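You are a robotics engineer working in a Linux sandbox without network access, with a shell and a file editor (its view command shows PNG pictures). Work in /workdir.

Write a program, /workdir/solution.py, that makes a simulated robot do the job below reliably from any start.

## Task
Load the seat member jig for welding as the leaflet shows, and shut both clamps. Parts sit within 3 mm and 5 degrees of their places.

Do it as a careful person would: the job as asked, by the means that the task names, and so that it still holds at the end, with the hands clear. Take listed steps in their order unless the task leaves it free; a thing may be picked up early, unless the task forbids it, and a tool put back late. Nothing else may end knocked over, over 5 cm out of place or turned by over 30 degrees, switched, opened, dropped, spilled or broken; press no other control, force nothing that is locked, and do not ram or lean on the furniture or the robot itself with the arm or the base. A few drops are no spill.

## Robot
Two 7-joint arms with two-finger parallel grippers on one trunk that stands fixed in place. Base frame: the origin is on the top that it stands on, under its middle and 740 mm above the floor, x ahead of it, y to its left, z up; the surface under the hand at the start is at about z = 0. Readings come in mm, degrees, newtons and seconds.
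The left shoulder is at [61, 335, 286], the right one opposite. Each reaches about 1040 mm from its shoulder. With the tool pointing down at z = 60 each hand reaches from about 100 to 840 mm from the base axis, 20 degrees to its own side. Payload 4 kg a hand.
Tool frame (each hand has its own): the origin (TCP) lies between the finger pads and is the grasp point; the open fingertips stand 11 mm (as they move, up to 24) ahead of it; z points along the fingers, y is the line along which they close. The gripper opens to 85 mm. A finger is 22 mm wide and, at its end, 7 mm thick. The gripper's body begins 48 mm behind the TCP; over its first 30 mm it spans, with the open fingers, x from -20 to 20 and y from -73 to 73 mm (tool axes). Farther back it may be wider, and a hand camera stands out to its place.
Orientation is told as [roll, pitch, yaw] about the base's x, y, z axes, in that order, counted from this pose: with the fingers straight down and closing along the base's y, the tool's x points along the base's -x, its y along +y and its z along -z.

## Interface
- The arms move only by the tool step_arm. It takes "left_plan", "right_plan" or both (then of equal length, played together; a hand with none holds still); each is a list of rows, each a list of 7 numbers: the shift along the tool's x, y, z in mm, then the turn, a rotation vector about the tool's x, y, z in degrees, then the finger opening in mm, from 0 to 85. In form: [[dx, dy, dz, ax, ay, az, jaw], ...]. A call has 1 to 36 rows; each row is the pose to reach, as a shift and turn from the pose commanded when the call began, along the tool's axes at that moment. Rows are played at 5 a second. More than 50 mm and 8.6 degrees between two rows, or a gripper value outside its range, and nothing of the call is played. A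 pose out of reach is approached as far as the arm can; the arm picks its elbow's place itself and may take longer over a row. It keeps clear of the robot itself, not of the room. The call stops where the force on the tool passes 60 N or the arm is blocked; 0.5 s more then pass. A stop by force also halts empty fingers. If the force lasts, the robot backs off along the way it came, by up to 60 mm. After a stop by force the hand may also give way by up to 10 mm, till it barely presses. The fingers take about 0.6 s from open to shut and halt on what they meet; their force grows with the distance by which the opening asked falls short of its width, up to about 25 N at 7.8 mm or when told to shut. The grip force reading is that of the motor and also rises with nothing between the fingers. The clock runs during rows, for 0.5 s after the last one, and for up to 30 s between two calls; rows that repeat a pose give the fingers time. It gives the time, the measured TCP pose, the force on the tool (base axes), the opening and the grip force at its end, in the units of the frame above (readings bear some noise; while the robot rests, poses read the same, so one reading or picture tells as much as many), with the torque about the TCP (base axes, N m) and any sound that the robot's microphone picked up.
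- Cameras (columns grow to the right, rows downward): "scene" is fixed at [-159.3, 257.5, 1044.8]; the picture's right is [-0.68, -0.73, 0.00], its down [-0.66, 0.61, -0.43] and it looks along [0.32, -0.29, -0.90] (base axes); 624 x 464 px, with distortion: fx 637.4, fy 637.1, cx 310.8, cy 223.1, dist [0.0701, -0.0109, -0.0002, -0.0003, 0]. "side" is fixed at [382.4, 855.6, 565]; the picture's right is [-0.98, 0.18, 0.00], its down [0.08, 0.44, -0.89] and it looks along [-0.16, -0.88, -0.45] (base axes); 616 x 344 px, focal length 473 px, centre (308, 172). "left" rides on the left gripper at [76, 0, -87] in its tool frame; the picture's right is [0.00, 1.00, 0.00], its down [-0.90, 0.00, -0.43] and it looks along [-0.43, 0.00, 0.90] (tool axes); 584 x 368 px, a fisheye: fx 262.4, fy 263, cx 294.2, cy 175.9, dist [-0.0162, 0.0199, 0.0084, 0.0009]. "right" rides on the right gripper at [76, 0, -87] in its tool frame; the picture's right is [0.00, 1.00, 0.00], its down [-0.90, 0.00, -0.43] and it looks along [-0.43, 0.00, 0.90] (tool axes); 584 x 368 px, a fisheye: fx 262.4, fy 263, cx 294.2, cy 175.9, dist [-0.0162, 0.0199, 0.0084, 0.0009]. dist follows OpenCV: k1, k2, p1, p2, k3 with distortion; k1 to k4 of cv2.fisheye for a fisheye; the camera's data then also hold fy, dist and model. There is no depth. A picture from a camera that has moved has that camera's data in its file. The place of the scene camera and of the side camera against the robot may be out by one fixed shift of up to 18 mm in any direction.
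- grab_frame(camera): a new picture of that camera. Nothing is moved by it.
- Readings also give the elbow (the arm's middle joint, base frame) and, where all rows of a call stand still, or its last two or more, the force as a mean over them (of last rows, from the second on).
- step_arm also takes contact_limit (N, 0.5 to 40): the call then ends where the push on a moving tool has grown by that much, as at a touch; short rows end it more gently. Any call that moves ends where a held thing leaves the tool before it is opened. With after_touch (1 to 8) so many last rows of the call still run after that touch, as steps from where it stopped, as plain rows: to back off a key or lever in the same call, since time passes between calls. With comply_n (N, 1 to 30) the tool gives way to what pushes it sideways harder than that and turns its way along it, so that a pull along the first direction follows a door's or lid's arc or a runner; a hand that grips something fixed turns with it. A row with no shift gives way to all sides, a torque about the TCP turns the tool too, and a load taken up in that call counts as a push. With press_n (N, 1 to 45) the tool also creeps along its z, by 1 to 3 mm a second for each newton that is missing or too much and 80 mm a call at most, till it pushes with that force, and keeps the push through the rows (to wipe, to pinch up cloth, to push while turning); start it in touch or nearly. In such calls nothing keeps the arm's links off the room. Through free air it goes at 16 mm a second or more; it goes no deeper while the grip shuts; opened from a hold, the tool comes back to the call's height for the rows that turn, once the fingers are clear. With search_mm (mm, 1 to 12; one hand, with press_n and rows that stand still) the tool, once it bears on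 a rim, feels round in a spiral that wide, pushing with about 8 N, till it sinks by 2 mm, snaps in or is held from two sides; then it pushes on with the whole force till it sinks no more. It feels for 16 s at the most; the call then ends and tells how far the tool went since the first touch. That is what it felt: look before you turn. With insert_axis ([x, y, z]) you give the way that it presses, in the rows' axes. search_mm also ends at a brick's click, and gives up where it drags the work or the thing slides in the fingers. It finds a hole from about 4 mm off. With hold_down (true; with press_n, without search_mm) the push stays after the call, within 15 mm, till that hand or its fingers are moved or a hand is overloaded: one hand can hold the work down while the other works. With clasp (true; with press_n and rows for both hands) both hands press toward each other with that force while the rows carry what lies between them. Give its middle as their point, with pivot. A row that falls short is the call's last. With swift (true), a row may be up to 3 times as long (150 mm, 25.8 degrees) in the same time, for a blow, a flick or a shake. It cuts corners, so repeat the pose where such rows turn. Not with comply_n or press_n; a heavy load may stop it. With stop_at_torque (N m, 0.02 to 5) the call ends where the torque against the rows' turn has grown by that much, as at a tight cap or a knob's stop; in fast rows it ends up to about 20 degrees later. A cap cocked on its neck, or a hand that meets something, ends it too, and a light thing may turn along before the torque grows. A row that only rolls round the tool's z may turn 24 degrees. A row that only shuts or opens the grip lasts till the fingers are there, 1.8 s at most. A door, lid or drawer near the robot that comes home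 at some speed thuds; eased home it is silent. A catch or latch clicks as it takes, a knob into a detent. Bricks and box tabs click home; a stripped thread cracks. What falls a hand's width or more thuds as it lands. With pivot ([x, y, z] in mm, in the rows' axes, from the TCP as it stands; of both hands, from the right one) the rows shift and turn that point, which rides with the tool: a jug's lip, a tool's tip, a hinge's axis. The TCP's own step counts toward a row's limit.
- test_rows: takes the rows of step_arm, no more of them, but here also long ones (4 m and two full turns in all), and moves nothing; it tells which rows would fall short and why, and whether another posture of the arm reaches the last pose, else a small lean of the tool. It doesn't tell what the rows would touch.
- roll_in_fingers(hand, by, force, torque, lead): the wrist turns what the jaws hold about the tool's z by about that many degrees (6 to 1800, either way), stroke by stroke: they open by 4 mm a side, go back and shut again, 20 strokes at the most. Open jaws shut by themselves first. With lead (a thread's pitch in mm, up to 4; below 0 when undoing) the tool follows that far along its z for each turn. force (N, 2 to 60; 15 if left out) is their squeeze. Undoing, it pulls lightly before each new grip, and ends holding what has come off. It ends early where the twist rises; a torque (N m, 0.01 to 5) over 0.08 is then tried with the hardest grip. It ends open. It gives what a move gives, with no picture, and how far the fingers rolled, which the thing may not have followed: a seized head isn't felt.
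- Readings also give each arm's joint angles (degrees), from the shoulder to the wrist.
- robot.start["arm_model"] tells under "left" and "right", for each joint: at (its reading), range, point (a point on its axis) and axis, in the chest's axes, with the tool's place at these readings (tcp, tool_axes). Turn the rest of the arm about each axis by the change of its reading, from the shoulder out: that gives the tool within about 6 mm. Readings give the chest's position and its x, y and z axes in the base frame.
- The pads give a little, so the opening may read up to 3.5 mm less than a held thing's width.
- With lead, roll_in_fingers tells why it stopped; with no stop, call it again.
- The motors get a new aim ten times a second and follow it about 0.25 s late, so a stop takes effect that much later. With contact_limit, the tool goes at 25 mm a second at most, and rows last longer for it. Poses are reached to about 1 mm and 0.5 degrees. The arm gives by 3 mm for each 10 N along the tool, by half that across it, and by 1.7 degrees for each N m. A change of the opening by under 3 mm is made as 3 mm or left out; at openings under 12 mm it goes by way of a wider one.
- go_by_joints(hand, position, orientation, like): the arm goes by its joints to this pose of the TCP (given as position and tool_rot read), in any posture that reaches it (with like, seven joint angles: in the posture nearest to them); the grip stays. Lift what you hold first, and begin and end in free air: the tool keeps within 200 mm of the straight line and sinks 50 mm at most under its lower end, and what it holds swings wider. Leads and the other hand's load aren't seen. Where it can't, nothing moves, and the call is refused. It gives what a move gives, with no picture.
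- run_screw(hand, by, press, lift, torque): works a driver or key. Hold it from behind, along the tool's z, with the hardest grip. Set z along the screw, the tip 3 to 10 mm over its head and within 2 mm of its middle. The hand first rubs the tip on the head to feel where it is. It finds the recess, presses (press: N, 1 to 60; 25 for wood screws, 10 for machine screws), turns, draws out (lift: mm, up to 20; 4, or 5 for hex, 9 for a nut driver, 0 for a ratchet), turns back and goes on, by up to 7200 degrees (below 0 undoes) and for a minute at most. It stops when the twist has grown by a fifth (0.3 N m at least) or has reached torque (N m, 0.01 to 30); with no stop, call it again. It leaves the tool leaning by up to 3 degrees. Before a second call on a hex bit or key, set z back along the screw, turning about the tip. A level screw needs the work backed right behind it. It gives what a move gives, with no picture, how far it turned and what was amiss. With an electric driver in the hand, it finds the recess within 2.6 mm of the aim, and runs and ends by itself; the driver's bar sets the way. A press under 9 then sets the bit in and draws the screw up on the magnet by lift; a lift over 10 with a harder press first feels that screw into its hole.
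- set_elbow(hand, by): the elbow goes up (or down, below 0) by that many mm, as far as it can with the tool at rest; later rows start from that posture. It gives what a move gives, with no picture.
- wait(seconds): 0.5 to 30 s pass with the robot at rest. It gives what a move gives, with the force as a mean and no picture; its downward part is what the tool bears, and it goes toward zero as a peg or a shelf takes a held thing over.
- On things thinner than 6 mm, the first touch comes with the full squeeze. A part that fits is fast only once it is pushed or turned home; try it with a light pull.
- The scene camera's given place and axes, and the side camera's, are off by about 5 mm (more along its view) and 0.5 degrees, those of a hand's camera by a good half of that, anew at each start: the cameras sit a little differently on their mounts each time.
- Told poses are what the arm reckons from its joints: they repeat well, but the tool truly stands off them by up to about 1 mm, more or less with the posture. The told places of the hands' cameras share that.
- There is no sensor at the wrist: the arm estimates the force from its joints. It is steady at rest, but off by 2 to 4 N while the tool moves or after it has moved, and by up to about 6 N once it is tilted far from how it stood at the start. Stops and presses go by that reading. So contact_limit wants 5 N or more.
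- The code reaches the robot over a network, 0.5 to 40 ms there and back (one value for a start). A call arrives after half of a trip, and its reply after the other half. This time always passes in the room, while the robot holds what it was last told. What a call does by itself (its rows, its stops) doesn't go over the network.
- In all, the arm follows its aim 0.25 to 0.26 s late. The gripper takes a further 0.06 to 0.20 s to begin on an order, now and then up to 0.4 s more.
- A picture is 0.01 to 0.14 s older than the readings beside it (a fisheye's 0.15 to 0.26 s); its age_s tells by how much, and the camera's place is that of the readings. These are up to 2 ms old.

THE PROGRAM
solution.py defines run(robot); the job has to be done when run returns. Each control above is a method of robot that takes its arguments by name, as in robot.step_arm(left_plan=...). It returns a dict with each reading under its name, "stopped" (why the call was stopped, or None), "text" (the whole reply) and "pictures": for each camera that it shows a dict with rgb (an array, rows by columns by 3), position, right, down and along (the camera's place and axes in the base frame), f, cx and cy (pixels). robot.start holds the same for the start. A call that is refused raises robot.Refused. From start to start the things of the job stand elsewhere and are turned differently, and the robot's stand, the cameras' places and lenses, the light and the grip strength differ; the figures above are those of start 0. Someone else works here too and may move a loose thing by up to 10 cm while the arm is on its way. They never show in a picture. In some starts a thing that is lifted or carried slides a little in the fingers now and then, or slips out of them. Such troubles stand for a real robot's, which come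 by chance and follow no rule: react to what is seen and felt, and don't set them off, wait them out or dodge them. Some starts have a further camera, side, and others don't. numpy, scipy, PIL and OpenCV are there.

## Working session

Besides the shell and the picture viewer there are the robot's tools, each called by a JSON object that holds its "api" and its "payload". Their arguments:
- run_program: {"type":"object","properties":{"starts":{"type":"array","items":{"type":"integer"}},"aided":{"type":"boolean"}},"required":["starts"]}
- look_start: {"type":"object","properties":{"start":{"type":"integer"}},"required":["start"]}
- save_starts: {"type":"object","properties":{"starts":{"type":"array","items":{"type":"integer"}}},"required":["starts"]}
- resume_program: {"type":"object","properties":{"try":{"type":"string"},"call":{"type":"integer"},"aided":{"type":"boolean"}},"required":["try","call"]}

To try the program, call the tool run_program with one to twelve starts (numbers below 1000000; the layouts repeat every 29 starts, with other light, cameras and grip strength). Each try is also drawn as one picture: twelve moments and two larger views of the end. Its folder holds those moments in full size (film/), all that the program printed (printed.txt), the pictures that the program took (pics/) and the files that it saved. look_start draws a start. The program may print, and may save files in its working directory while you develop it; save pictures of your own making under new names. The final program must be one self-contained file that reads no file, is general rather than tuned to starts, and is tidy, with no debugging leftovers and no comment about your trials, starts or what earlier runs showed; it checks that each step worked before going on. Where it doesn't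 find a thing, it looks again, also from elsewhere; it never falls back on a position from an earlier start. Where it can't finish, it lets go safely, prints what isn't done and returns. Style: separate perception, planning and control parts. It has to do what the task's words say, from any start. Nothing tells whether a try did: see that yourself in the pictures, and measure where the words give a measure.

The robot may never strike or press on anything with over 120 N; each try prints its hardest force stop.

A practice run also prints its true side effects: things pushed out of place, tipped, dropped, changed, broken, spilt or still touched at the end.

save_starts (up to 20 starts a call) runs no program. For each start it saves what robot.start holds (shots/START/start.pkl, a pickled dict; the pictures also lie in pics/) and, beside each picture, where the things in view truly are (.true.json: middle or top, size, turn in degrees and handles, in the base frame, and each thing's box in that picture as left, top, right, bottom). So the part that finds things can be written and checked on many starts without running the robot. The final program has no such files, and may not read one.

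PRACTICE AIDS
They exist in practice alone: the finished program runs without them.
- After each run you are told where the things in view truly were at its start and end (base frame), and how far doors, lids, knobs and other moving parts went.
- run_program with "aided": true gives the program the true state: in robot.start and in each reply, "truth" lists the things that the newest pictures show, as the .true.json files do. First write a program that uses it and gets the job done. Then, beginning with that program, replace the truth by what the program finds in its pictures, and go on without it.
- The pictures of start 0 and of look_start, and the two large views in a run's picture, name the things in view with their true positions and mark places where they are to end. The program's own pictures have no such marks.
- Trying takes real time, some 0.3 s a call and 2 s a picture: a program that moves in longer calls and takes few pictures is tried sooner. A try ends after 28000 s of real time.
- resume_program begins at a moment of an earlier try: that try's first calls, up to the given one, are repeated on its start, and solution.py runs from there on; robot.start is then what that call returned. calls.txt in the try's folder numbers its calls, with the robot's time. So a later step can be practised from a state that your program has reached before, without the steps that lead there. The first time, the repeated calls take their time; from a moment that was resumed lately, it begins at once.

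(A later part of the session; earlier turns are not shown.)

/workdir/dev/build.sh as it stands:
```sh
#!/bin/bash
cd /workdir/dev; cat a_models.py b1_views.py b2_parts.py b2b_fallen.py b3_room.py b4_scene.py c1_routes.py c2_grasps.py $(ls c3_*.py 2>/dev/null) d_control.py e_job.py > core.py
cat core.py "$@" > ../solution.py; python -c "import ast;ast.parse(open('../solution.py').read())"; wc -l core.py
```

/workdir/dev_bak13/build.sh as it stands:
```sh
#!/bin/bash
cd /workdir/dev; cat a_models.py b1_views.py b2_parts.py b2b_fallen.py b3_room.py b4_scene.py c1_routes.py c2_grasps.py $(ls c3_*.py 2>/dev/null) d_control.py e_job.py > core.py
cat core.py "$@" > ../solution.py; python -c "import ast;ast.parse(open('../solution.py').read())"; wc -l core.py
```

```bash
cd /workdir; cat dev/e_job.py
```

```text
# =============================================================================
# The job
# =============================================================================

# Places in the jig's frame that are looked at, to see the table all round it.
SURVEY = ((-270, 20), (-270, -180), (0, -200), (220, -180), (220, 10))
SAFE_HEIGHT = 340.0
TOUCH = 12.0
LET_FALL = 10.0
LEVER_SHUT = 4.0


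class Job:
    def __init__(self, robot):
        self.body = Body(robot)
        self.scene = Scene()
        self.arm = self.body.arms[HANDS[0]]
        self.parked, self.calibrated = set(), set()
        self.failed_picks = []
        self.trouble_spot = None

    # ----- getting about

    @property
    def other(self):
        return next(arm for arm in self.body.arms.values() if arm is not self.arm)

    def go(self, tool):
        """Take a clear route to a pose; tells whether the hand got there."""
        arm = self.arm
        opening = arm.opening if arm.load is None else arm.load.width
        ways = routes(arm.reach, self.scene.space(), arm.stance, arm.reach.stance(tool), opening, arm.load)
        for route in itertools.islice(ways, 3):
            if arm.would_reach(route):
                return arm.travel(route)
        return False

    def rise(self, height):
        """Go straight up by so much, if the way is clear."""
        arm = self.arm
        risen = shifted(arm.aim, height * UP)
        if height > 0 and self.scene.space().hand_clearance(between(arm.aim, risen, 20)[1:], arm.opening) > 0:
            arm.line_to(risen, 20)

    def untangle(self):
        """Bring an arm that has wound itself up back to its usual posture, high above everything."""
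        arm = self.arm
        if arm.is_tangled:
            azimuth = np.clip(heading(arm.aim[:3, 3] - arm.reach.shoulder), -50, 50)
            if not self.go(arm.reach.lookout(azimuth)):
                self.rise(SAFE_HEIGHT + 40 - arm.aim[2, 3])
            if arm.aim[2, 3] > SAFE_HEIGHT:
                arm.untangle(azimuth)

    def use(self, hand):
        """Get the other arm out of the way, and work with this one from now on."""
        for other in set(HANDS) - self.parked - {hand}:
            self.arm = self.body.arms[other]
            self.untangle()
            if not any(map(self.go, self.arm.reach.parkings())):
                raise Setback(f"the {other} arm can't get out of the way")
            self.parked.add(other)
        self.parked.discard(hand)
        self.arm = self.body.arms[hand]
        self.untangle()
        return self.arm

    def nearest_hand(self, point):
        return min(HANDS, key=lambda hand: np.linalg.norm((self.body.arms[hand].reach.shoulder - point)[:2]))

    # ----- looking

    def look(self):
        self.arm.settle()
        return self.body.view(self.arm.hand)

    def look_at(self, point, distance, facing=None, avoid=()):
        """Bring the hand's camera to where it sees a point; None if it can't get there."""
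        tools = viewpoints(self.arm.reach, self.scene.space(), point, distance, self.arm.stance, facing, avoid)
        for tool in itertools.islice(tools, 12):
            if self.go(tool):
                self.arm.raise_elbow()
                return self.look()
        return None

    def look_round(self, point, distance, count, views=(), facing=None):
        """These views, and so many more of a point from other sides."""
        views = list(views)
        wanted = len(views) + count
        for hand in sorted(HANDS, key=lambda hand: hand != self.arm.hand):
            while len(views) < wanted:
                self.use(hand)
                self.calibrate()
                view = self.look_at(point, distance, facing, [view.eye for view in views])
                if view is None:
                    break
                views.append(view)
        return views

    def calibrate(self):
        """Show the jig to the hand's camera from three sides, to learn how the camera sits."""
        arm = self.arm
        if arm.hand in self.calibrated:
            return []
        self.calibrated.add(arm.hand)
        tools = calibration_ring(arm.reach, self.scene.jig, arm.stance)
        views = [self.look() for tool in tools if self.go(tool)]
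        self.scene.refine_jig(views, (8, 5, 4, 3, 2, 2))
        return views

    def find_jig(self):
        """Spot the jig, from other places too, and measure it from above; returns the hands' views if it did."""
        views = [self.body.view(camera) for camera in ("scene", *HANDS)]
        for arm in self.body.arms.values():
            if arm.aim[2, 3] < SAFE_HEIGHT:
                arm.line_to(shifted(arm.aim, (SAFE_HEIGHT - arm.aim[2, 3]) * UP))
        for hand, azimuth in itertools.product(HANDS, (0, -35, 35, 0)):
            rough = spot_jig(views)
            if rough is not None:
                self.use(self.nearest_hand(rough[:3, 3]))
                view = self.look_at(rough[:3, 3], 410, heading(rough[:3, 1]), [view.eye for view in views[3:]])
                if view is not None:
                    views.append(view)
                    if self.scene.find_jig(view):
                        return [view for view in views if view.camera in HANDS]
            if self.go(self.use(hand).reach.lookout(azimuth)):
                views += [self.look(), self.body.view("scene")]
        return []

    def survey(self, views=()):
        """These views and more of the table all round the jig; they also show where the room is free."""
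        views = list(views)
        points = [transform(self.scene.jig, (*place, 0)) for place in SURVEY]
        for hand in HANDS:
            mine = [point for point in points if self.nearest_hand(point) == hand]
            if mine:
                self.use(hand)
                found = list(filter(None, (self.look_at(point, 410, heading(self.scene.jig[:3, 1])) for point in mine)))
                if hand not in self.calibrated:
                    self.scene.refine_jig(found, (8, 6, 4, 3, 2, 2))
                for view in found:
                    self.scene.room.carve(view)
                views += found + self.calibrate()
        for view in views:
            self.scene.room.carve(view)
        return views

    def sightings(self, kind):
        """Look round the last trouble, at the whole table and along the jig; gives each time the views and finds."""
        scene, spots = self.scene, [transform(self.scene.jig, (x, -20, 0)) for x in (-50, 50, -150, 150)]
        if self.trouble_spot is not None:
            spot = self.trouble_spot * (1, 1, 0)
            views = self.look_round(spot, 300, 2)
            yield views, scene.on_table(views, kind, spot, 220)
            views = self.look_round(spot + 25 * UP, 210, 3, views)
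            yield views, find_fallen(views, kind, spot, 65 + 0.6 * kind.shape.radius, scene.known())
        views = self.survey()
        yield views, scene.on_table(views, kind, scene.table_middle, TABLE_SPREAD)
        for spot in spots:
            views = self.look_round(spot + 25 * UP, 220, 4)
            yield views, find_fallen(views, kind, spot, 65 + 0.6 * kind.shape.radius, scene.known())

    def search(self, kind):
        """Find the lacking parts of a kind; a find counts once closer looks bear it out."""
        scene = self.scene
        for seat in scene.open_seats(kind):
            middle = transform(scene.jig @ seat.place, kind.shape.middle)
            if self.trouble_spot is not None and np.linalg.norm((self.trouble_spot - middle)[:2]) < 30:
                scene.note_seat(seat, self.look_round(middle, 140 + kind.shape.radius / 2, 3))
        if scene.lacking(kind) <= 0:
            return
        for views, finds in self.sightings(kind):
            for find in finds:
                if scene.lacking(kind) > 0 and scene.is_new(find):
                    earlier = best_views(views, find.middle, scene.known(), 2)
                    closer = self.look_round(find.middle, 180 + kind.shape.radius / 2, 3, earlier)[len(earlier):]
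                    scene.confirm_find(find, earlier, closer)
            if scene.lacking(kind) <= 0:
                return

    # ----- moving parts

    def approach(self, part, goals, entry, skews):
        """Bring a hand over a part, ready to take it to one of the goals; returns its transfer, or None."""
        space, plans = self.scene.space(part), []
        self.arm.settle()
        for arm in self.body.arms.values() if goals else ():
            options = transfers(arm.reach, space, part, goals, entry, arm.wound, skews)
            first = next(options, None)
            if first:
                extra = 2 * (arm.hand in self.parked) + 4 * (arm.hand not in self.calibrated)
                plans.append((first[0] + extra, arm.hand, itertools.chain([first], options)))
        for _, hand, options in sorted(plans):
            arm = self.use(hand)
            self.calibrate()
            tried, barred = [], list(self.failed_picks)
            fresh = (transfer for _, transfer in options if not any(map(transfer.resembles, tried))
                     and not any(is_alike(transfer.pick, pick) for pick in barred))
            for transfer in itertools.islice(fresh, 12):
                tried.append(transfer)
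                hover, above = arm.reach.stance(transfer.hover), arm.reach.stance(transfer.above)
                pick, lifted = (np.r_[tool[:3, 3], hover[3:]] for tool in (transfer.pick, transfer.lifted))
                coming = next(routes(arm.reach, self.scene.space(), arm.stance, hover, transfer.gap), None)
                if coming is None or not arm.would_reach(np.vstack([coming, pick])):
                    barred.append(transfer.pick)
                    continue
                carrying = next(routes(arm.reach, space, lifted, above, transfer.load.width, transfer.load), None)
                place = np.r_[transfer.place[:3, 3], above[3:]]
                if carrying is not None and arm.would_reach(np.vstack([coming, pick, carrying, place])):
                    arm.opening = transfer.gap
                    self.failed_picks.append(transfer.pick)
                    if arm.travel(coming):
                        return transfer
        return None

    def claim(self, part):
        """From above a part that is about to be moved, check that it is still there; returns by how much it is off."""
        frame = confirm_part(self.look(), part, self.scene.known(part))
        self.scene.loose.remove(part)
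        self.trouble_spot = part.middle
        if frame is None:
            raise Setback(f"the {part.kind.name} is no longer where it was")
        return frame @ inverse(part.frame)

    def take(self, part, transfer):
        """From above a part, grip it and lift it."""
        arm, load, change, known = self.arm, transfer.load, self.claim(part), self.scene.known()
        arm.line_to(change @ transfer.hover, 10)
        gripped = not arm.line_to(change @ transfer.pick, 5, contact_limit=10)
        if gripped:
            arm.set_jaws(0)
            is_square = arm.spans(load.width, load.width)
            frame = fit_gripped(self.look(), part.kind, change @ transfer.pick @ load.held, known,
                                is_square and not transfer.skew)
            gripped = frame is not None and arm.spans(load.width, load.width + 20 * (transfer.skew != 0))
        if not gripped:
            arm.set_jaws(transfer.gap)
            arm.line_to(change @ transfer.hover, 10)
            raise Setback(f"the fingers didn't get hold of the {part.kind.name}")
        arm.load = replace(load, held=inverse(arm.tool) @ frame, width=load.width if is_square else arm.width)
        if arm.line_to(shifted(arm.aim, 5 * UP), 4) or arm.line_to(change @ transfer.lifted, 12):
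            raise Setback(f"lifting the {part.kind.name} was stopped")
        self.failed_picks.pop()

    def check_load(self):
        """See how the part sits in the fingers now; returns its pose."""
        arm, load = self.arm, self.arm.load
        held = fit_held(self.look(), load.kind, load.held, self.scene.known())
        if not arm.is_holding:
            raise Setback(f"the {load.kind.name} has left the fingers")
        arm.load = replace(load, held=held)
        return arm.tool @ held

    def lower(self, goal, entry):
        """Lower the held part on to its goal, easing it past a rim that it meets; tells whether it is there."""
        arm = self.arm
        over_goal = lambda height: shifted(goal, height * UP) @ inverse(arm.load.held)
        height = lambda: (arm.tool @ arm.load.held - goal)[2, 3]
        if not arm.line_to(over_goal(entry + 5), 5, contact_limit=TOUCH):
            arm.line_to(over_goal(-1.5), 3, contact_limit=TOUCH)
        if not entry:
            return height() < LET_FALL + 3
        if height() > 3 and not is_on_pins(self.check_load(), goal):
            arm.rub(goal)
            arm.line_to(shifted(arm.aim, -(height() + 1.5) * UP), 3, contact_limit=TOUCH)
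        return is_on_pins(self.check_load(), goal)

    def deliver(self, goal, entry):
        """Carry the held part to a goal, which it enters from entry mm above, and let go."""
        arm, kind = self.arm, self.arm.load.kind
        height, release = entry + arm.load.margin + 2, goal if entry else shifted(goal, LET_FALL * UP)
        if not self.go(shifted(goal, height * UP) @ inverse(arm.load.held)):
            raise Setback(f"there is no way for the {kind.name}")
        for _ in range(3):
            self.check_load()
            if placing_clearance(self.scene.space(), arm.load, release, entry) < -3:
                raise Setback(f"the {kind.name} has shifted too far in the fingers")
            if self.lower(goal, entry):
                arm.set_jaws(release_opening(arm.load))
                arm.load, self.trouble_spot = None, goal[:3, 3]
                arm.line_to(withdrawn(arm.aim, entry), 10)
                return
            arm.line_to(shifted(arm.aim, (height - (arm.tool @ arm.load.held - goal)[2, 3]) * UP), 8)
        raise Setback(f"the {kind.name} doesn't go down to its place")

    def set_down(self):
        """Put the held part on a free patch of the table; just above it, where the fingers would touch first."""
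        arm, space = self.arm, self.scene.space()
        frame, load = self.check_load(), arm.load
        spots = free_spots(space, [arm.reach], self.scene.jig, load.kind, frame[:3, 3])[:8]
        for lie, gap, spot in itertools.product(load.kind.lies, (3.0, LET_FALL), spots):
            goals = [shifted(goal, gap * UP) for goal in parking_goals(load.kind, lie, spot)]
            for goal in placings(arm.reach, space, load, goals, 0, arm.wound)[:2]:
                if self.go(shifted(goal, (load.margin + 2) * UP) @ inverse(load.held)):
                    return self.deliver(shifted(goal, -gap * UP), 0)
        height = 2 * load.kind.shape.radius + 60
        for spot, yaw in itertools.product(spots, (0, 90, -90, 180)):
            if self.go(tool_pose(spot + height * UP, (0, 0, arm.stance[5] + yaw))):
                return self.put_down_here()
        raise Setback(f"there is no room to put the {load.kind.name} down")

    def put_down_here(self):
        """Lower the held part till something touches, and let go."""
        arm = self.arm
        arm.line_to(shifted(arm.aim, -arm.aim[2, 3] * UP), 5, contact_limit=8)
        arm.set_jaws(release_opening(arm.load) + 10)
        arm.load, self.trouble_spot = None, arm.aim[:3, 3]
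        arm.line_to(shifted(arm.aim, 80 * UP), 10)

    def move(self, part, goals, entry, skews=SQUARE):
        """Take a part to one of the goals; tells whether a hand could."""
        transfer = self.approach(part, goals, entry, skews)
        if transfer is not None:
            self.take(part, transfer)
            self.deliver(transfer.goal, entry)
        return transfer is not None

    def rearrange(self, part):
        """Move a part to where it lies better for its way to the jig; tells whether that could be done."""
        scene, reaches = self.scene, [arm.reach for arm in self.body.arms.values()]
        options = halts(reaches, scene.space(part), part, scene.open_seats(part.kind)[0], scene.jig)
        return any(self.move(part, goals, 0, ASKEW) for goals in options)

    def turn_over(self, part):
        """Pass a part that lies on its back from hand to hand, and on to its seat; tells whether it was taken."""
        if part.frame[2, 2] > -0.5:
            return False
        for hand in set(HANDS) - self.calibrated:
            self.use(hand)
            self.calibrate()
        aloft = shifted(part.frame, self.scene.jig[:3, 3] - part.middle + 200 * UP)
        transfer = self.approach(part, [aloft], 0, SQUARE)
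        if transfer is not None:
            self.take(part, transfer)
            self.hand_over()
            arm, seat = self.arm, self.scene.open_seats(part.kind)[0]
            goals = part.kind.twins(self.scene.jig @ seat.place)
            goals = placings(arm.reach, self.scene.space(), arm.load, goals, seat.entry, arm.wound)
            if goals:
                self.deliver(goals[0], seat.entry)
            else:
                self.set_down()
        return transfer is not None

    def lean_in(self, tool):
        """Bring the hand from its own side to a pose between the arms; tells whether it got there."""
        arm, path = self.arm, way_in(self.arm.reach, tool)
        if not self.go(tools_along(path)[0]) or not arm.would_reach(path):
            return False
        if arm.follow(path[:2], 25) or arm.line_to(tool, 5, contact_limit=10):
            arm.lean_out()
            return False
        return True

    def hand_over(self):
        """Have the other hand take the held part from its far side; the first one lets go once it is gripped."""
        giver, taker, kind = self.arm, self.other, self.arm.load.kind
        if not any(map(self.lean_in, meetings(giver.reach, taker.reach, giver.load))):
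            raise Setback(f"the hands can't meet to turn the {kind.name} over")
        frame, self.arm = self.check_load(), taker
        self.parked.clear()
        for _, load, tool in takeovers(taker.reach, free_holds(giver.load), frame)[:6]:
            taker.opening = load.width + FINGER_SLACK
            if self.lean_in(tool):
                taker.set_jaws(0)
                if taker.spans(load.width, load.width):
                    giver.set_jaws(giver.load.width + FINGER_SLACK)
                    giver.load, taker.load = None, load
                    giver.lean_out()
                    taker.lean_out()
                    self.use(taker.hand)
                    return
                taker.set_jaws(load.width + FINGER_SLACK)
                taker.lean_out()
        giver.lean_out()
        raise Setback(f"the other hand didn't get hold of the {kind.name}")

    def nudge(self, part, plan, act):
        """Move a part with the shut fingers, by one of the ways that a plan gives; tells whether a hand could."""
        for hand in sorted(HANDS, key=lambda hand: hand != self.nearest_hand(part.middle)):
            options = plan(self.body.arms[hand].reach, self.scene.space(part), part)
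            fresh = (tools for tools in options if not any(is_alike(tools[0], pick) for pick in self.failed_picks))
            for tools in itertools.islice(fresh, 6):
                arm = self.use(hand)
                self.calibrate()
                arm.set_jaws(0)
                self.failed_picks.append(tools[0])
                if self.go(shifted(tools[0], HOVER * UP)):
                    tools = self.claim(part) @ tools
                    arm.line_to(shifted(tools[0], HOVER * UP), 10)
                    act(arm, tools)
                    arm.line_to(shifted(arm.aim, HOVER * UP), 10)
                    return True
        return False

    def shove(self, part):
        return self.nudge(part, shoves, Arm.shove)

    def drag(self, part):
        return self.nudge(part, partial(drags, self.scene.jig), Arm.drag)

    def look_again(self, part):
        """Learn more of the room round a part that no hand can get at, and have it found anew."""
        for view in self.look_round(part.middle, 300, 3):
            self.scene.room.carve(view)
        self.scene.loose.remove(part)
        self.trouble_spot = part.middle

    def recover(self):
        """After a setback: put down what is still held, and get the hand clear."""
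        arm = self.arm if self.other.load is None else self.use(self.other.hand)
        if arm.is_holding:
            self.set_down()
        elif arm.load is not None:
            self.trouble_spot = transform(arm.tool @ arm.load.held, arm.load.kind.shape.middle)
            arm.load = None
            self.rise(40)

    # ----- the leaflet's steps

    def take_stock(self):
        """Find the jig and the parts round it; tells whether the jig was found."""
        views = self.find_jig()
        if views:
            self.scene.find_laid_out(self.survey(views))
        return bool(views)

    def load(self, seat):
        """Bring a part to its seat, or else nearer to it; tells whether it is seen to sit there."""
        scene = self.scene
        self.recover()
        for kind in (*KINDS, seat.kind):
            if scene.lacking(kind) > 0:
                self.search(kind)
        if seat in scene.seated:
            return True
        parts = scene.next_parts(seat.kind)
        if not parts:
            raise Impasse(f"{seat.name} is nowhere to be seen")
        if any(self.move(part, seat.kind.twins(scene.jig @ seat.place), seat.entry) for part in parts):
            return scene.note_seat(seat, [self.look()])
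        remedies = ((self.rearrange, parts), (self.turn_over, parts), (self.rearrange, scene.neighbours(parts)),
                    (self.drag, parts), (self.shove, parts))
        if not any(remedy(part) for remedy, chosen in remedies for part in chosen):
            self.look_again(parts[0])
        return False

    def square_up(self, seat):
        """Turn a part on its pin till it stands square, by shutting the fingers on it and turning them."""
        transfer = self.approach(self.scene.seated[seat], [self.scene.jig @ seat.place], seat.entry, SQUARE)
        if transfer is not None:
            arm = self.arm
            if not arm.line_to(transfer.pick, 5, contact_limit=10):
                arm.set_jaws(0)
                if arm.spans(transfer.load.width, transfer.load.width):
                    arm.line_to(transfer.place, 3)
                arm.set_jaws(max(release_opening(transfer.load), arm.width + 4))
            arm.line_to(withdrawn(arm.aim, seat.entry), 10)

    def inspect(self):
        """Look at the seated nuts from two sides and square up any that has turned; tells whether they were seen."""
        scene = self.scene
        nuts = transform(scene.jig, ((PIN_X[1] + PIN_X[2]) / 2, 0, CHANNEL_FLOOR))
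        for tries_left in (2, 1, 0):
            views = self.look_round(nuts, 170, 2, facing=heading(scene.jig[:3, 1]))
            for seat in [seat for seat in scene.seated if seat.kind is NUT]:
                scene.note_seat(seat, views)
            if not (scene.turned_nuts and tries_left):
                return bool(views)
            for seat in scene.turned_nuts:
                self.square_up(seat)

    def swing(self, clamp):
        """Grip a clamp's handle and swing it till it clicks shut."""
        start, plans = self.scene.clamps[clamp], []
        for arm in self.body.arms.values():
            options = strokes(arm.reach, self.scene.space(clamp), self.scene.mount(clamp), start)
            first = next(options, None)
            if first:
                plans.append((first[0] + 2 * (arm.hand in self.parked), arm.hand, itertools.chain([first], options)))
        for _, hand, options in sorted(plans):
            arm = self.use(hand)
            self.calibrate()
            arm.opening = HANDLE_GAP
            for _, stroke in itertools.islice(options, 6):
                if self.go(stroke.hover(start)) and arm.would_reach(stroke.path(arm.reach, start, 0)):
                    return self.pull(clamp, stroke)
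        raise Setback(f"no hand reaches the {clamp} clamp")

    def pull(self, clamp, stroke):
        arm, angle = self.arm, stroke.start
        if not arm.line_to(stroke.tool(angle), 5, contact_limit=10):
            arm.set_jaws(0)
            for goal in (goal for goal in (35, 25, 18, 12, 6, 0, -5) if goal < stroke.start):
                stopped = arm.follow(stroke.path(arm.reach, angle, goal), 5, contact_limit=40)
                angle = goal
                if stopped not in (None, FELL_SHORT) or self.body.heard("click"):
                    break
            arm.set_jaws(HANDLE_GAP)
        self.scene.clamps[clamp] = max(angle, LEVER_SHUT)
        arm.line_to(backed_off(arm.aim, HOVER), 10)

    def check_clamp(self, clamp):
        """Look at a clamp's lever; tells whether it is shut."""
        mount = self.scene.mount(clamp)
        views = self.look_round(mount[:3, 3] + 20 * UP, 220, 1, facing=heading(mount[:3, 1]))
        if views:
            self.scene.clamps[clamp] = lever_angle(views, mount, self.scene.known(clamp))
        return bool(views) and self.scene.clamps[clamp] < LEVER_SHUT

    def shut(self, clamp):
        """Swing a clamp's handle; tells whether the clamp is seen to be shut."""
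        self.swing(clamp)
        return self.check_clamp(clamp)

    def do(self):
        insist("finding the jig", 2, self.take_stock)
        for seat in SEATS:
            insist(f"loading {seat.name}", 16, self.load, seat)
            if self.scene.turned_nuts or seat is SEATS[-1]:
                insist("checking the nuts", 3, self.inspect)
        for clamp in CLAMP_SIDES:
            insist(f"shutting the {clamp} clamp", 4, self.shut, clamp)

    def let_go(self):
        """Leave nothing in the hand: a part that finds no better place is lowered where it is."""
        for step in (self.recover, self.put_down_here):
            try:
                if self.arm.is_holding or self.other.is_holding:
                    step()
            except Exception as trouble:
                print(trouble)

    def undone(self):
        return ([f"loading {seat.name}" for seat in SEATS if seat not in self.scene.seated]
                + [f"squaring {seat.name}" for seat in self.scene.turned_nuts]
                + [f"shutting the {clamp} clamp" for clamp, angle in self.scene.clamps.items() if angle >= LEVER_SHUT])


def insist(what, tries, step, *arguments):
    """Repeat a step, after a setback too, till it tells that it has worked."""
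    for _ in range(tries):
        try:
            if step(*arguments):
                return
        except Setback as setback:
            print(setback)
    raise Impasse(f"{what} didn't work out")


def run(robot):
    job = Job(robot)
    try:
        job.do()
    except Exception as trouble:
        print(trouble)
        job.let_go()
    print("Not done: " + ", ".join(job.undone()) if job.undone() else "The jig is loaded and both clamps are shut.")
```

```bash
cd /workdir; cat dev/z_inject2.py; cat dev/z_inject.py; cat dev/z_debug.py; dev/build.sh z_debug.py z_inject2.py
```

```text
# ---- practice only: let go of the nuts over the channel, to exercise the drag
_odl=Job.deliver;_INJ={}
def _dl(self,goal,entry):
    arm=self.arm;kind=arm.load.kind
    if 'rng' not in _INJ:
        st=self.body.robot.start;_INJ['rng']=np.random.default_rng(int(abs(st['left_position'][0]*1000+st['right_position'][1]*77)));_INJ['which']={1,2}
    rng=_INJ['rng'];k=len(self.scene.seated)
    if entry and k in _INJ['which']:
        _INJ['which'].discard(k);J=self.scene.jig
        x=rng.uniform(-22,-14) if k==2 or rng.random()<.4 else rng.uniform(-75,-55)
        at=J@pose((x,rng.choice([-1,1])*rng.uniform(3,12),CHANNEL_FLOOR+24))
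        g=goal.copy();g[:3,3]=0;g=pose(rpy=(0,0,rng.uniform(-25,25)))@g;g[:3,3]=at[:3,3]
        if self.go(shifted(g,12*UP)@inverse(arm.load.held)):
            arm.line_to(g@inverse(arm.load.held),4,contact_limit=8)
            arm.set_jaws(arm.load.width+8);arm.line_to(shifted(arm.aim,30*UP),20);arm.set_jaws(0)
            raise Setback(f'INJECTED drop of {kind.name} at {transform(inverse(self.scene.jig),arm.aim[:3,3]).round()}')
    return _odl(self,goal,entry)
Job.deliver=_dl
_old=Job.load
def _ld(self,seat):
    if seat.kind is ANGLE: raise Impasse('practice ends here')
    return _old(self,seat)
Job.load=_ld


# ---- practice only: let go of a part near the jig, to exercise the recovery
_odl=Job.deliver;_INJ={}
def _dl(self,goal,entry):
    arm=self.arm;kind=arm.load.kind
    if 'rng' not in _INJ:
        st=self.body.robot.start;_INJ['rng']=rng=np.random.default_rng(int(abs(st['left_position'][0]*1000+st['right_position'][1]*77)))
        _INJ['which']=set(rng.choice(5,2,replace=False,p=[.1,.25,.15,.25,.25]).tolist())
    rng=_INJ['rng'];k=len(self.scene.seated)
    if entry and k in _INJ['which']:
        _INJ['which'].discard(k)
        above=shifted(goal,(entry+arm.load.margin+2)*UP)@inverse(arm.load.held)
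        route=next(routes(arm.reach,self.scene.space(),arm.stance,arm.reach.stance(above),arm.load.width,arm.load),None)
        if route is not None:
            fine=subdivide(route,4,2);d=np.linalg.norm(fine[:,:2]-fine[-1,:2],axis=1);want=rng.uniform(8,85)
            n=max(1,int(np.argmax(d<want)))
            if not arm.follow(fine[:n+1:4] if n>8 else fine[:n+1],25):
                arm.set_jaws(arm.load.width+22);arm.line_to(shifted(arm.aim,30*UP),20);arm.set_jaws(0)
                raise Setback(f'INJECTED drop of {kind.name} at {transform(inverse(self.scene.jig),arm.aim[:3,3]).round()}')
    return _odl(self,goal,entry)
Job.deliver=_dl


# ---------------- development logging (not part of the final program)
import pickle, sys, time, traceback
np.set_printoptions(precision=1, suppress=True, linewidth=200)
_TXT=[];_print=print
def print(*a,file=None):
    _TXT.append(' '.join(map(str,a)).replace('load/<genexpr>/move/','').replace('<genexpr>/','').replace('; the commanded pose is now the measured one','').replace("['contact_limit']",'CL'))
    if not _TXT[-1].startswith(' '): _print(_TXT[-1][:130])
    open('debug.txt','a').write(_TXT[-1]+'\n')
_LOG=[];_run=run;_J={}
def _stack():
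    f=sys._getframe(2);n=[]
    while f:
        if f.f_code.co_name not in('call','_play','follow','wrapped','run','<module>','<listcomp>','view','_view','look','<lambda>') and 'self' in f.f_locals and type(f.f_locals['self']).__name__ in('Job','Arm'): n.append(f.f_code.co_name)
        f=f.f_back
    return '/'.join(n[::-1])
def _view(self,camera):
    r=self.robot.grab_frame(camera=camera);picture=r['pictures'][camera];tr=r.get('truth');tr=tr['things'] if isinstance(tr,dict) else tr
    v=View(camera,picture,self.mounts,self.arms[camera].tool,self.arms[camera].width) if camera in HANDS else View(camera,picture,self.mounts);v.n=len(_LOG)
    pic=dict(picture);pic['rgb']=cv2.imencode('.png',picture['rgb'])[1]
    sc=_J['job'].scene if 'job' in _J else None
    room=None
    if sc and not np.array_equal(sc.room.heights,_J.get('room')) and sc.loose: _J['room']=sc.room.heights.copy();room=_J['room'].astype(np.int16)
    _LOG.append(dict(cam=camera,room=room,load=self.arms[camera].load and self.arms[camera].load.held if camera in HANDS else None,tag=_stack(),pic=pic,tool=v.tool,width=self.arms[camera].width if camera in HANDS else None,truth=tr,mounts={k:m.copy() for k,m in self.mounts.items()},jig=sc and sc.jig,t=self.readings['t'],seated=sc and {s.name:f.frame for s,f in sc.seated.items()},clamps=sc and dict(sc.clamps),loose=sc and [(p.kind.name,p.frame) for p in sc.loose]))
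    return v
Body.view=_view
_ocall=Body.call;_GAP=[0,0]
def _call(self,control,**a):
    _GAP[1]=max(_GAP[1],time.process_time()-_GAP[0]);_GAP[0]=time.process_time()
    s=_ocall(self,control,**a);r=self.readings
    h='left' if 'left_plan' in a else 'right' if 'right_plan' in a else a.get('hand')
    st=_stack();extra=[l for l in str(r.get('text','')).split('\n') if 'sound' in l.lower() or 'click' in l or 'thud' in l]
    if s or extra or (h and ('rub' in st or len(a)>1) and control=='step_arm' and not st.endswith('take/line_to')):
        print(f"  t={r['t']:.0f} {st} {h} {[k for k in a if not k.endswith('plan')]}",*([np.array(r[h+'_position']),np.array(r[h+'_tool_rot']),'F',np.array(r[h+'_ft_force']),'w',r[h+'_gripper_width']] if h else []),(s or '')[:110],*[e[:150] for e in extra])
    return s
Body.call=_call
_ofif=fit_in_fingers;_SUP=[0]
def fit_in_fingers(*a):
    r=_ofif(*a);_SUP[0]=round(r[1],2);return r
_ofit=fit_held
def fit_held(view,kind,held,*a,**k):
    r=_ofit(view,kind,held,*a,**k);_LOG[view.n].update(kind=kind.name,held0=held.copy(),held1=r.copy())
    print(f'  #{view.n} held {kind.name} change',twist_of(r@inverse(held)),'support',_SUP[0],_err(view,kind,view.tool@r));return r
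_ocon=confirm_part
def confirm_part(view,part,known):
    r=_ocon(view,part,known);f=fit_shape([view],part.kind.shape,part.frame,(8,5,3,2),hiders=known)
    print(f'  #{view.n} confirm {part.kind.name}',twist_of(inverse(part.frame)@f),round(edge_support([view],part.kind.shape,f,known),2));_LOG[view.n].update(kind=part.kind.name,seen=f)
    return r
_ogr=fit_gripped
def fit_gripped(view,kind,frame,known,*a):
    r=_ogr(view,kind,frame,known,*a);_LOG[view.n].update(kind=kind.name,seen=frame if r is None else r,expected=frame)
    print(f'  #{view.n} gripped {kind.name}',*(['NONE',_err(view,kind,frame)] if r is None else [twist_of(inverse(frame)@r),_err(view,kind,r)]),'support',_SUP[0]);return r
_ose=fit_seated
def fit_seated(views,kind,goal,known):
    r=_ose(views,kind,goal,known);_LOG[views[-1].n].update(seen=goal,kind=kind.name)
    print(f'  #{views[-1].n} seated {kind.name}',np.round(r[0],2),twist_of(inverse(goal)@r[1]),_err(views[-1],kind,goal));return r
_olv=lever_angle
def lever_angle(views,mount,known):
    r=_olv(views,mount,known);print(f'  #{views[-1].n} lever',np.round(r,2),[(t['name'][:3],t['now']) for t in _LOG[-1]['truth'] or [] if 'now' in t]);return r
def _err(view,kind,frame):
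    m=transform(frame,kind.shape.middle);T=[t for t in _LOG[view.n]['truth'] or [] if kind.name in t['name']]
    if not T: return ''
    t=min(T,key=lambda t:np.linalg.norm(m-t['centre']));return f"true-est {np.array(t['centre'])-m} tilt {t.get('tilt')}"
def _desc(sc,p): return (p.kind.name[:5],round(np.degrees(np.arccos(np.clip(p.frame[2,2],-1,1)))),transform(inverse(sc.jig),p.middle).round().tolist(),round(float(p.score),2))
def _tru(sc,views,kind): return {(tuple(transform(inverse(sc.jig),t['centre']).round().tolist()),t.get('tilt')) for v in views for t in _LOG[v.n]['truth'] or [] if kind.name in t['name']}
_ofl=Scene.find_laid_out
def _fl(self,views):
    _ofl(self,views);print(f'  #{views[-1].n} loose:',[_desc(self,p) for p in self.loose])
    for kind in (CHANNEL,NUT,ANGLE,BRIDGE):
        if self.lacking(kind)>0: print('LACKING',kind.name,_tru(self,views,kind))
Scene.find_laid_out=_fl
_osi=Job.sightings
def _si(self,kind):
    for views,finds in _osi(self,kind):
        print(f'  #{[v.n for v in views]} finds',[_desc(self.scene,p) for p in finds],'true',_tru(self.scene,views,kind));yield views,finds
Job.sightings=_si
_ocf=Scene.confirm_find
def _cf(self,find,earlier,closer):
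    n=len(self.loose);_ocf(self,find,earlier,closer);print(f'  #{[v.n for v in closer]} confirm_find',_desc(self,self.loose[-1]) if len(self.loose)>n else 'REJECTED')
Scene.confirm_find=_cf
_oap=Job.approach
def _ap(self,part,goals,entry,skews):
    t=time.process_time();r=_oap(self,part,goals,entry,skews)
    print('  approach',part.kind.name,'entry',round(entry),'goal tilt',round(np.degrees(np.arccos(np.clip(goals[0][2,2],-1,1)))) if goals else None,len(goals),*((self.arm.hand,'axis',r.load.grip.axis,'skew',r.skew,'gap',r.gap,tool_rpy(r.pick).round(),tool_rpy(r.place).round()) if r else ('NONE',)),f'{time.process_time()-t:.0f}s');return r
Job.approach=_ap
_owr=Arm.would_reach
def _wr(self,path):
    rb=self.body.robot
    class Spy:
        Refused=rb.Refused
        def test_rows(s,**a):
            try: r=rb.test_rows(**a)
            except rb.Refused as e: _J['why']=str(e);raise
            _J['why']=r['text'];_J['rows']=len(next(iter(a.values())));return r
    self.body.robot=Spy();r=_owr(self,path);self.body.robot=rb
    if not r: print('  unreachable',_stack()[-24:],self.hand,path[-1].round(),_J.get('rows'),_J['why'].split('(')[-1][:100],self._read('joint angles').round())
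    return r
Arm.would_reach=_wr
_opl=Arm._play
def _pl(self,tools,**o):
    r=_opl(self,tools,**o)
    if r==FELL_SHORT: print('  SHORT',_stack(),self.hand,tools[-1][:3,3],tool_rpy(tools[-1]),np.round(separation(tools[-1],self.tool),1),self._read('joint angles'),[l for l in self.body.readings['text'].split('\n') if not l.startswith(('left_','right_','t:','chest'))])
    return r
Arm._play=_pl
_oinit=Job.__init__
def _init(self,robot): _oinit(self,robot);_J['job']=self
Job.__init__=_init
_olg=Job.let_go
def _lg(self): print(' '+traceback.format_exc());_olg(self)
Job.let_go=_lg
_oun=Arm.untangle
def _un(self,az):
    j=self._read('joint angles');_oun(self,az);print('  untangled',self.hand,j,'->',self._read('joint angles'))
Arm.untangle=_un
_osh=Job.nudge
def _sh(self,part,plan,act):
    def act2(arm,tools):
        J=inverse(self.scene.jig);print('  nudge way',[(*(J@a)[:3,3].round(1).tolist(),int(tool_rpy(J@a)[2])) for a in tools]);act(arm,tools);print('  ended',(J@arm.tool)[:3,3],int(tool_rpy(J@arm.tool)[2]));self.look()
    d=_desc(self.scene,part);t=time.process_time();r=_osh(self,part,plan,act2);print(act.__name__,d,round(wrap(4*heading((inverse(self.scene.jig)@part.frame)[:3,0]))/4),r,f'{time.process_time()-t:.0f}s');return r
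Job.nudge=_sh
def run(robot):
    t=time.process_time()
    try: _run(robot)
    except Exception: print(' '+traceback.format_exc());print(traceback.format_exc().strip().split('\n')[-1])
    finally: pickle.dump(_LOG,open('log.pkl','wb'));print('cpu',round(time.process_time()-t),'longest',round(_GAP[1]));open('debug.txt','w').write('\n'.join(_TXT)+'\n')
_oto=Job.lean_in
def _to(self,tool):
    r=_oto(self,tool);print('  lean_in',r,self.arm.hand,self.arm.stance,self.arm._read('joint angles'));return r
Job.lean_in=_to
2629 core.py
```

```bash
cd /workdir; cat dev/d_control.py; cat dev/b2b_fallen.py
```

```text
# =============================================================================
# Control: moving the arms and working the grippers
# =============================================================================

FELL_SHORT = "the arm fell short"


class Setback(Exception):
    """A step didn't work out; the job may try it again."""


class Impasse(Exception):
    """The job can't be finished."""


class Body:
    """The robot: its latest readings, its cameras and its two arms."""

    def __init__(self, robot):
        self.robot, self.readings = robot, robot.start
        self.mounts = {}
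        self.arms = {hand: Arm(self, hand) for hand in HANDS}

    def call(self, control, **arguments):
        """Use a control that moves or waits; returns why it was stopped, if it was."""
        try:
            self.readings = getattr(self.robot, control)(**arguments)
        except self.robot.Refused as refusal:
            raise Setback(f"{control} was refused: {refusal}") from refusal
        return self.readings["stopped"]

    def heard(self, sound):
        return any(sound in said for said in self.readings["text"].split("heard:")[1:])

    def view(self, camera):
        picture = self.robot.grab_frame(camera=camera)["pictures"][camera]
        if camera in HANDS:
            return View(camera, picture, self.mounts, self.arms[camera].tool, self.arms[camera].width)
        return View(camera, picture, self.mounts)


class Arm:
    """One arm with its gripper. aim is the pose that it was last told to take, and load what it holds."""

    MAX_ROWS = 36

    def __init__(self, body, hand):
        self.body, self.hand = body, hand
        self.reach = Reach(body.readings, hand)
        self.aim = self.tool
        self.opening = float(np.clip(self.width, 0, JAW_OPEN))
        self.load = None

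    def _read(self, name):
        return np.array(self.body.readings[f"{self.hand}_{name}"], float)

    @property
    def tool(self):
        return tool_pose(self._read("position"), self._read("tool_rot"))

    @property
    def stance(self):
        return self.reach.stance(self.aim, self._read("joint angles")[6])

    @property
    def wound(self):
        return float(self.reach.posture(self.aim[None])[2][0])

    @property
    def width(self):
        return float(self._read("gripper_width"))

    @property
    def is_tangled(self):
        """Whether the upper arm has swung round or back, or the wrist has folded the other way."""
        _, lean, roll, _, _, flex, _ = self._read("joint angles")
        return lean < -10 or abs(roll) > 110 or flex < 0

    @property
    def is_holding(self):
        return self.load is not None and self.spans(self.load.grip.width, self.load.width)

    def spans(self, least, most):
        """Whether the shut fingers stand as they should on a thing of such a width."""
        return max(least - 4, 1.0) < self.width < most + 3

    def _rows(self, tools):
        """Rows that lead through these poses, with turns that run on past half a circle."""
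        rows, last = [], np.zeros(3)
        for tool in tools:
            row = twist_of(inverse(self.aim) @ tool)
            other_way = row[3:] - 360 * unit(row[3:])
            last = min((row[3:], other_way), key=lambda turn: np.linalg.norm(turn - last))
            rows.append([round(float(value), 3) for value in (*row[:3], *last, self.opening)])
        return {f"{self.hand}_plan": rows}

    def _play(self, tools, **options):
        stopped = self.body.call("step_arm", **self._rows(tools), **options)
        distance, angle = separation(tools[-1], self.tool)
        if stopped or distance > 5 or angle > 2.5:
            self.aim = self.tool
            return stopped or FELL_SHORT
        lag = twist_of(inverse(tools[-1]) @ self.tool)
        self.aim = tools[-1] @ twist(lag * (0.0 if options else 0.25))
        return None

    def would_reach(self, path):
        """Ask the robot whether it can follow this path."""
        path = next(fine for fine in (subdivide(path, 40 * k, 12 * k)[1:] for k in (1, 1.5, 2, 3, 4, 8))
                    if len(fine) <= self.MAX_ROWS or len(path) > self.MAX_ROWS)
        if not len(path):
            return True
        path = path[np.unique(np.linspace(0, len(path) - 1, self.MAX_ROWS).round().astype(int))]
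        try:
            return "every row is in reach" in self.body.robot.test_rows(**self._rows(tools_along(path)))["text"]
        except self.body.robot.Refused:
            return False

    def follow(self, path, pace=40.0, **options):
        """Go along a path at up to pace mm a row, easing in and out; returns why it stopped, if it did."""
        fine = subdivide(path, pace / 8, min(7.0, 1.5 + pace / 6) / 8)
        marks = [0]
        while marks[-1] < len(fine) - 1:
            left = len(fine) - 1 - marks[-1]
            marks.append(marks[-1] + min(8, 2 + marks[-1], 2 + left // 3, left))
        tools = list(tools_along(fine[marks[1:] or marks]))
        while tools:
            count = next((k for k, tool in enumerate(tools) if separation(self.aim, tool)[1] > 160), len(tools))
            count = min(count, self.MAX_ROWS)
            stopped = self._play(tools[:count], **options)
            if stopped:
                return stopped
            tools = tools[count:]
        return None

    def line_to(self, tool, pace=40.0, **options):
        start = self.stance
        return self.follow(np.array([start, stance_of(tool, start[5])]), pace, **options)

    def travel(self, route):
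        """Follow a route through free air; tells whether the arm reached its end."""
        for leg in zip(route, route[1:]):
            stopped = self.follow(np.array(leg), 40.0 if self.load is None else 25.0)
            if stopped == FELL_SHORT:
                return False
            if stopped:
                raise Setback(f"the {self.hand} hand was stopped on its way: {stopped}")
        return True

    def lean_out(self):
        """Draw back from between the arms to the hand's own side."""
        path = way_in(self.reach, self.aim)[::-1]
        if not self.follow(path[:2], 10):
            self.follow(path[1:], 25)

    def rub(self, about):
        """Press lightly on what the load has met, and shift and turn it a little in this frame."""
        pressing = shifted(self.aim, -1.5 * UP)
        steps = ((0, 0), (1.8, 0), (-1.8, 0), (-1.4, 1.1), (1.4, 1.1), (1.4, -1.1), (-1.4, -1.1), (0, 0))
        self._play([about @ pose((0, across, 0), (0, 0, turn)) @ inverse(about) @ pressing
                    for first, second in zip(steps, steps[1:]) for across, turn in np.linspace(first, second, 3)])

    def shove(self, tools):
        """Come down beside a part, push it along and draw back a little."""
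        first, last = tools
        if not self.line_to(first, 5, contact_limit=10):
            self.line_to(last, 3, contact_limit=12)
            self.line_to(shifted(self.aim, 3 * unit((first - last)[:3, 3])), 3)

    def drag(self, tools):
        """Come down on a part, and keep pressing on it through these poses; a little farther, as the fingers give."""
        self.line_to(shifted(tools[0], 5 * UP), 10, contact_limit=10)
        if self.line_to(shifted(tools[0], -4 * UP), 1.5, contact_limit=6):
            path = path_through(tools, self.stance[5])
            path[:, 2], last_leg = self.aim[2, 3], path[-1] - path[-2]
            path[-1] += (*5.5 * unit(last_leg[:2]), 0, 0, 0, np.clip(last_leg[5], -12, 12))
            self.follow(path, 4, press_n=8)

    def set_jaws(self, opening):
        self.opening = float(np.clip(opening, 0, JAW_OPEN))
        self._play([self.aim] * 2)

    def settle(self):
        self.body.call("wait", seconds=0.5)

    def untangle(self, azimuth):
        """From high above the table, go by the joints to the usual posture at a lookout."""
        tool = self.reach.lookout(azimuth)
        self.body.call("go_by_joints", hand=self.hand, position=tool[:3, 3].tolist(),
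                       orientation=tool_rpy(tool).tolist(), like=self.reach.usual_joints(azimuth))
        self.aim = self.tool

    def raise_elbow(self):
        """Bring the elbow back up where it has drifted to one side."""
        highest = self.reach.posture(self.tool[None])[0][0]
        elbow = self._read("elbow")
        if np.linalg.norm(highest - elbow) > 70:
            self.body.call("set_elbow", hand=self.hand, by=float(highest[2] - elbow[2] + 5))
            self.aim = self.tool


def strange_edges(view, known, blur):
    """Maps of the edges that no known thing accounts for, one for each of 16 ways they may run.

    A crowd of edges, as in print, counts for little.
    """
    smooth = cv2.GaussianBlur(view.tones, (0, 0), 0.7)
    sharp = smooth - cv2.GaussianBlur(view.tones, (0, 0), 2.5)
    slopes = np.sum((cv2.Sobel(sharp, cv2.CV_32F, 1, 0) + 1j * cv2.Sobel(sharp, cv2.CV_32F, 0, 1)) ** 2, 2)
    chosen = cv2.Canny(np.uint8(np.clip(smooth, 0, 255)), 12, 20, L2gradient=True)
    for shape, frame in known:
        points = transform(frame, shape.points)
        pieces = points[:, None] + [[-2.0], [2.0]] * (shape.tangents @ frame[:3, :3].T)[:, None]
        pixels = view.project(pieces[is_unhidden(view.eye, points, known)])
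        cv2.polylines(chosen, list(np.int32(np.round(pixels))), False, 0)
    strength = (chosen > 0) * cv2.erode(view.usable, np.ones((5, 5))) * np.clip((np.sqrt(abs(slopes)) - 8) / 16, 0, 1)
    field = ndimage.gaussian_filter(strength * slopes / (abs(slopes) + 1e-9), blur) * 2.5 * blur
    field /= np.maximum(abs(field), 1)
    maps = [np.float32(np.maximum(-(field * np.exp(-2j * np.pi * k / 16)).real, 0)) for k in range(16)]
    return [layer - cv2.GaussianBlur(layer, (0, 0), 4 * blur) for layer in maps]


def even_directions(count):
    """So many directions, spread evenly over the sphere from top to bottom."""
    z, turn = np.linspace(1, -1, count), np.pi * (3 - np.sqrt(5)) * np.arange(count)
    return np.c_[np.sqrt(1 - z * z) * np.cos(turn), np.sqrt(1 - z * z) * np.sin(turn), z]


def edge_volumes(views, cells, step, directions, known):
    """For each direction and cell, how well the views bear out a strange edge that runs there that way."""
    total, count = np.zeros((len(directions), *cells.shape[:3]), np.float32), np.zeros(cells.shape[:3], np.float32)
    for view in views:
        pixels, blur = view.project(cells), 0.75 * step / view.pixel_size(cells.mean((0, 1, 2)))
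        found = np.stack([sample(layer, pixels) for layer in strange_edges(view, known, blur)])
        rates = np.complex64([(view.project(cells + axis) - pixels) @ (1, 1j) for axis in np.eye(3)])
        for volume, along in zip(total, np.float32(directions)):
            way = np.round(np.angle(np.tensordot(along, rates, 1)) * len(found) / np.pi).astype(int) % len(found)
            volume += np.take_along_axis(found, way[None], 0)[0]
        count += sample(view.usable, pixels)
    total /= np.maximum(count, len(views) / 2)
    return total


def gaps_to(known, points):
    """How far each point is from the table and from the known things; below 0 inside them."""
    return np.min([points[:, 2]] + [shape.distance(transform(inverse(frame), points)) for shape, frame in known], 0)


def all_turns(kind):
    """Turns of a part that cover all the ways in which it can look different, about 12 degrees apart."""
    for up, yaw in itertools.product(even_directions(260), range(0, 360, 12)):
        if heading(up) % 360 < kind.period and (kind is not NUT or up[2] > -0.1):
            yield pose(rpy=(0, -np.degrees(np.arccos(up[2])), yaw)) @ pose(rpy=(0, 0, -heading(up)))


FALLEN_HEIGHT = 75.0
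ANY_WAY = np.full(6, 20.0)
LEVEL = np.array([20.0, 20.0, 20.0, 1e-3, 1e-3, 20.0])


def fallen_guesses(views, kind, centre, spread, known):
    """Rough poses of a part that may lie in any way, the best first, by trying all turns at all places."""
    shape, step = kind.shape, min(kind.shape.radius / 7, 6.0)
    border, size = int(shape.radius / step) + 2, (int(FALLEN_HEIGHT / step) + 1, *[2 * int(spread / step) + 1] * 2)
    corner = np.r_[centre[:2] - spread, 0.0]
    cells = corner + step * (np.moveaxis(np.indices(np.add(size, 2 * border))[::-1], 0, -1) - border)
    directions = even_directions(140)[:70]
    volumes = edge_volumes(views, cells, step, directions, known)
    volumes[:, gaps_to(known, cells.reshape(-1, 3)).reshape(cells.shape[:3]) < -0.8 * step] = -1
    toward_eyes, guesses = unit(np.mean([view.eye for view in views], 0) - centre), []
    for turn in all_turns(kind):
        chosen = shape.outline(shape.middle + 0.7 * CLOSE_BY * toward_eyes @ turn[:3, :3])
        chosen = chosen[np.linspace(0, len(chosen) - 1, 48).astype(int)]
        offsets = np.round(transform(turn, shape.points[chosen] - shape.middle) / step).astype(int) + border
        scores = np.zeros(size, np.float32)
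        for (x, y, z), k in zip(offsets, abs(transform(turn, shape.tangents[chosen]) @ directions.T).argmax(1)):
            scores += volumes[k, z:z + size[0], y:y + size[1], x:x + size[2]]
        for _ in range(2):
            best = np.array(np.unravel_index(scores.argmax(), size))
            guesses.append((scores.max(), pose(corner + step * best[::-1]) @ turn @ pose(-shape.middle)))
            scores[tuple(slice(max(0, k - 4), k + 5) for k in best)] = -np.inf
    return [frame for _, frame in sorted(guesses, key=lambda guess: -guess[0])]


def levelled(kind, frame):
    """The pose turned into the nearest of the part's ways of resting; None if none is near."""
    ups = np.array([twin[2, :3] for lie in kind.lies for twin in kind.twins(pose(rpy=lie))]) @ frame[:3, :3].T
    up, middle = ups[ups[:, 2].argmax()], pose(transform(frame, kind.shape.middle))
    if up[2] < np.cos(np.radians(15)):
        return None
    turn = unit(np.cross(up, UP)) * np.degrees(np.arccos(min(up[2], 1.0)))
    return middle @ twist(np.r_[0, 0, 0, turn]) @ inverse(middle) @ frame


def share_cluttered(views, kind, frame, known):
    """The share of a ring on the table round a part where the views show things that aren't known."""
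    foot = transform(frame, kind.shape.middle) * (1, 1, 0) + 0.5 * UP
    ring = np.array([foot + (kind.shape.radius + 12) * direction(angle) for angle in range(0, 360, 10)])
    return np.mean([(sample(view.bare, view.project(ring)) < 0.5) & view.sees(ring)
                    & is_unhidden(view.eye, ring, known + [(kind.shape, frame)]) for view in views])


def fallen_score(views, kind, frame, known):
    """How well the views bear out a part at this pose; 0 where it couldn't rest there.

    A nut loses where it doesn't lie by itself, as the corner of a bigger thing can look like one.
    """
    if abs(gaps_to(known, transform(frame, kind.shape.points)).min()) > 2.5 or not has_its_colour(views, kind, frame):
        return 0.0
    shown = np.mean([share_shown(view, kind, frame, known) for view in views])
    clutter = max(0.0, share_cluttered(views, kind, frame, known) - 0.1) if kind is NUT else 0.0
    return min(1, shown + 0.25) * edge_support(views, kind.shape, frame, known) - 0.7 * clutter


def fit_fallen(views, kind, rough, known):
    """A part that may lie in any way, fitted from a rough pose; level, unless it clearly leans."""
    frame = fit_shape(views, kind.shape, rough, (6, 4, 3, 2, 2), ANY_WAY, hiders=known)
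    fits = [Sighting(kind, frame, fallen_score(views, kind, frame, known) - 0.07)]
    level = levelled(kind, frame)
    if level is not None:
        level = fit_shape(views, kind.shape, level, (4, 3, 2), LEVEL, hiders=known)
        fits.append(Sighting(kind, level, fallen_score(views, kind, level, known)))
    return max(fits, key=lambda fit: fit.score)


def find_fallen(views, kind, centre, spread, known):
    """Up to three places near this one where a part seems to have fallen, also on the jig; the likeliest first."""
    is_near = lambda first, second: np.linalg.norm(first - second) < 0.5 * kind.shape.radius
    tried, fits, sightings = [], [], []
    for rough in fallen_guesses(views, kind, centre, spread, known):
        place = transform(rough, kind.shape.middle)
        if len(tried) < 80 and sum(is_near(place, other) for other in tried) < 12:
            tried.append(place)
            fits.append(fit_fallen(views, kind, rough, known))
    for fit in sorted(fits, key=lambda fit: -fit.score):
        if fit.score > 0.45 and not any(is_near(fit.middle, other.middle) for other in sightings):
            sightings.append(fit)
    return sightings[:3]
```

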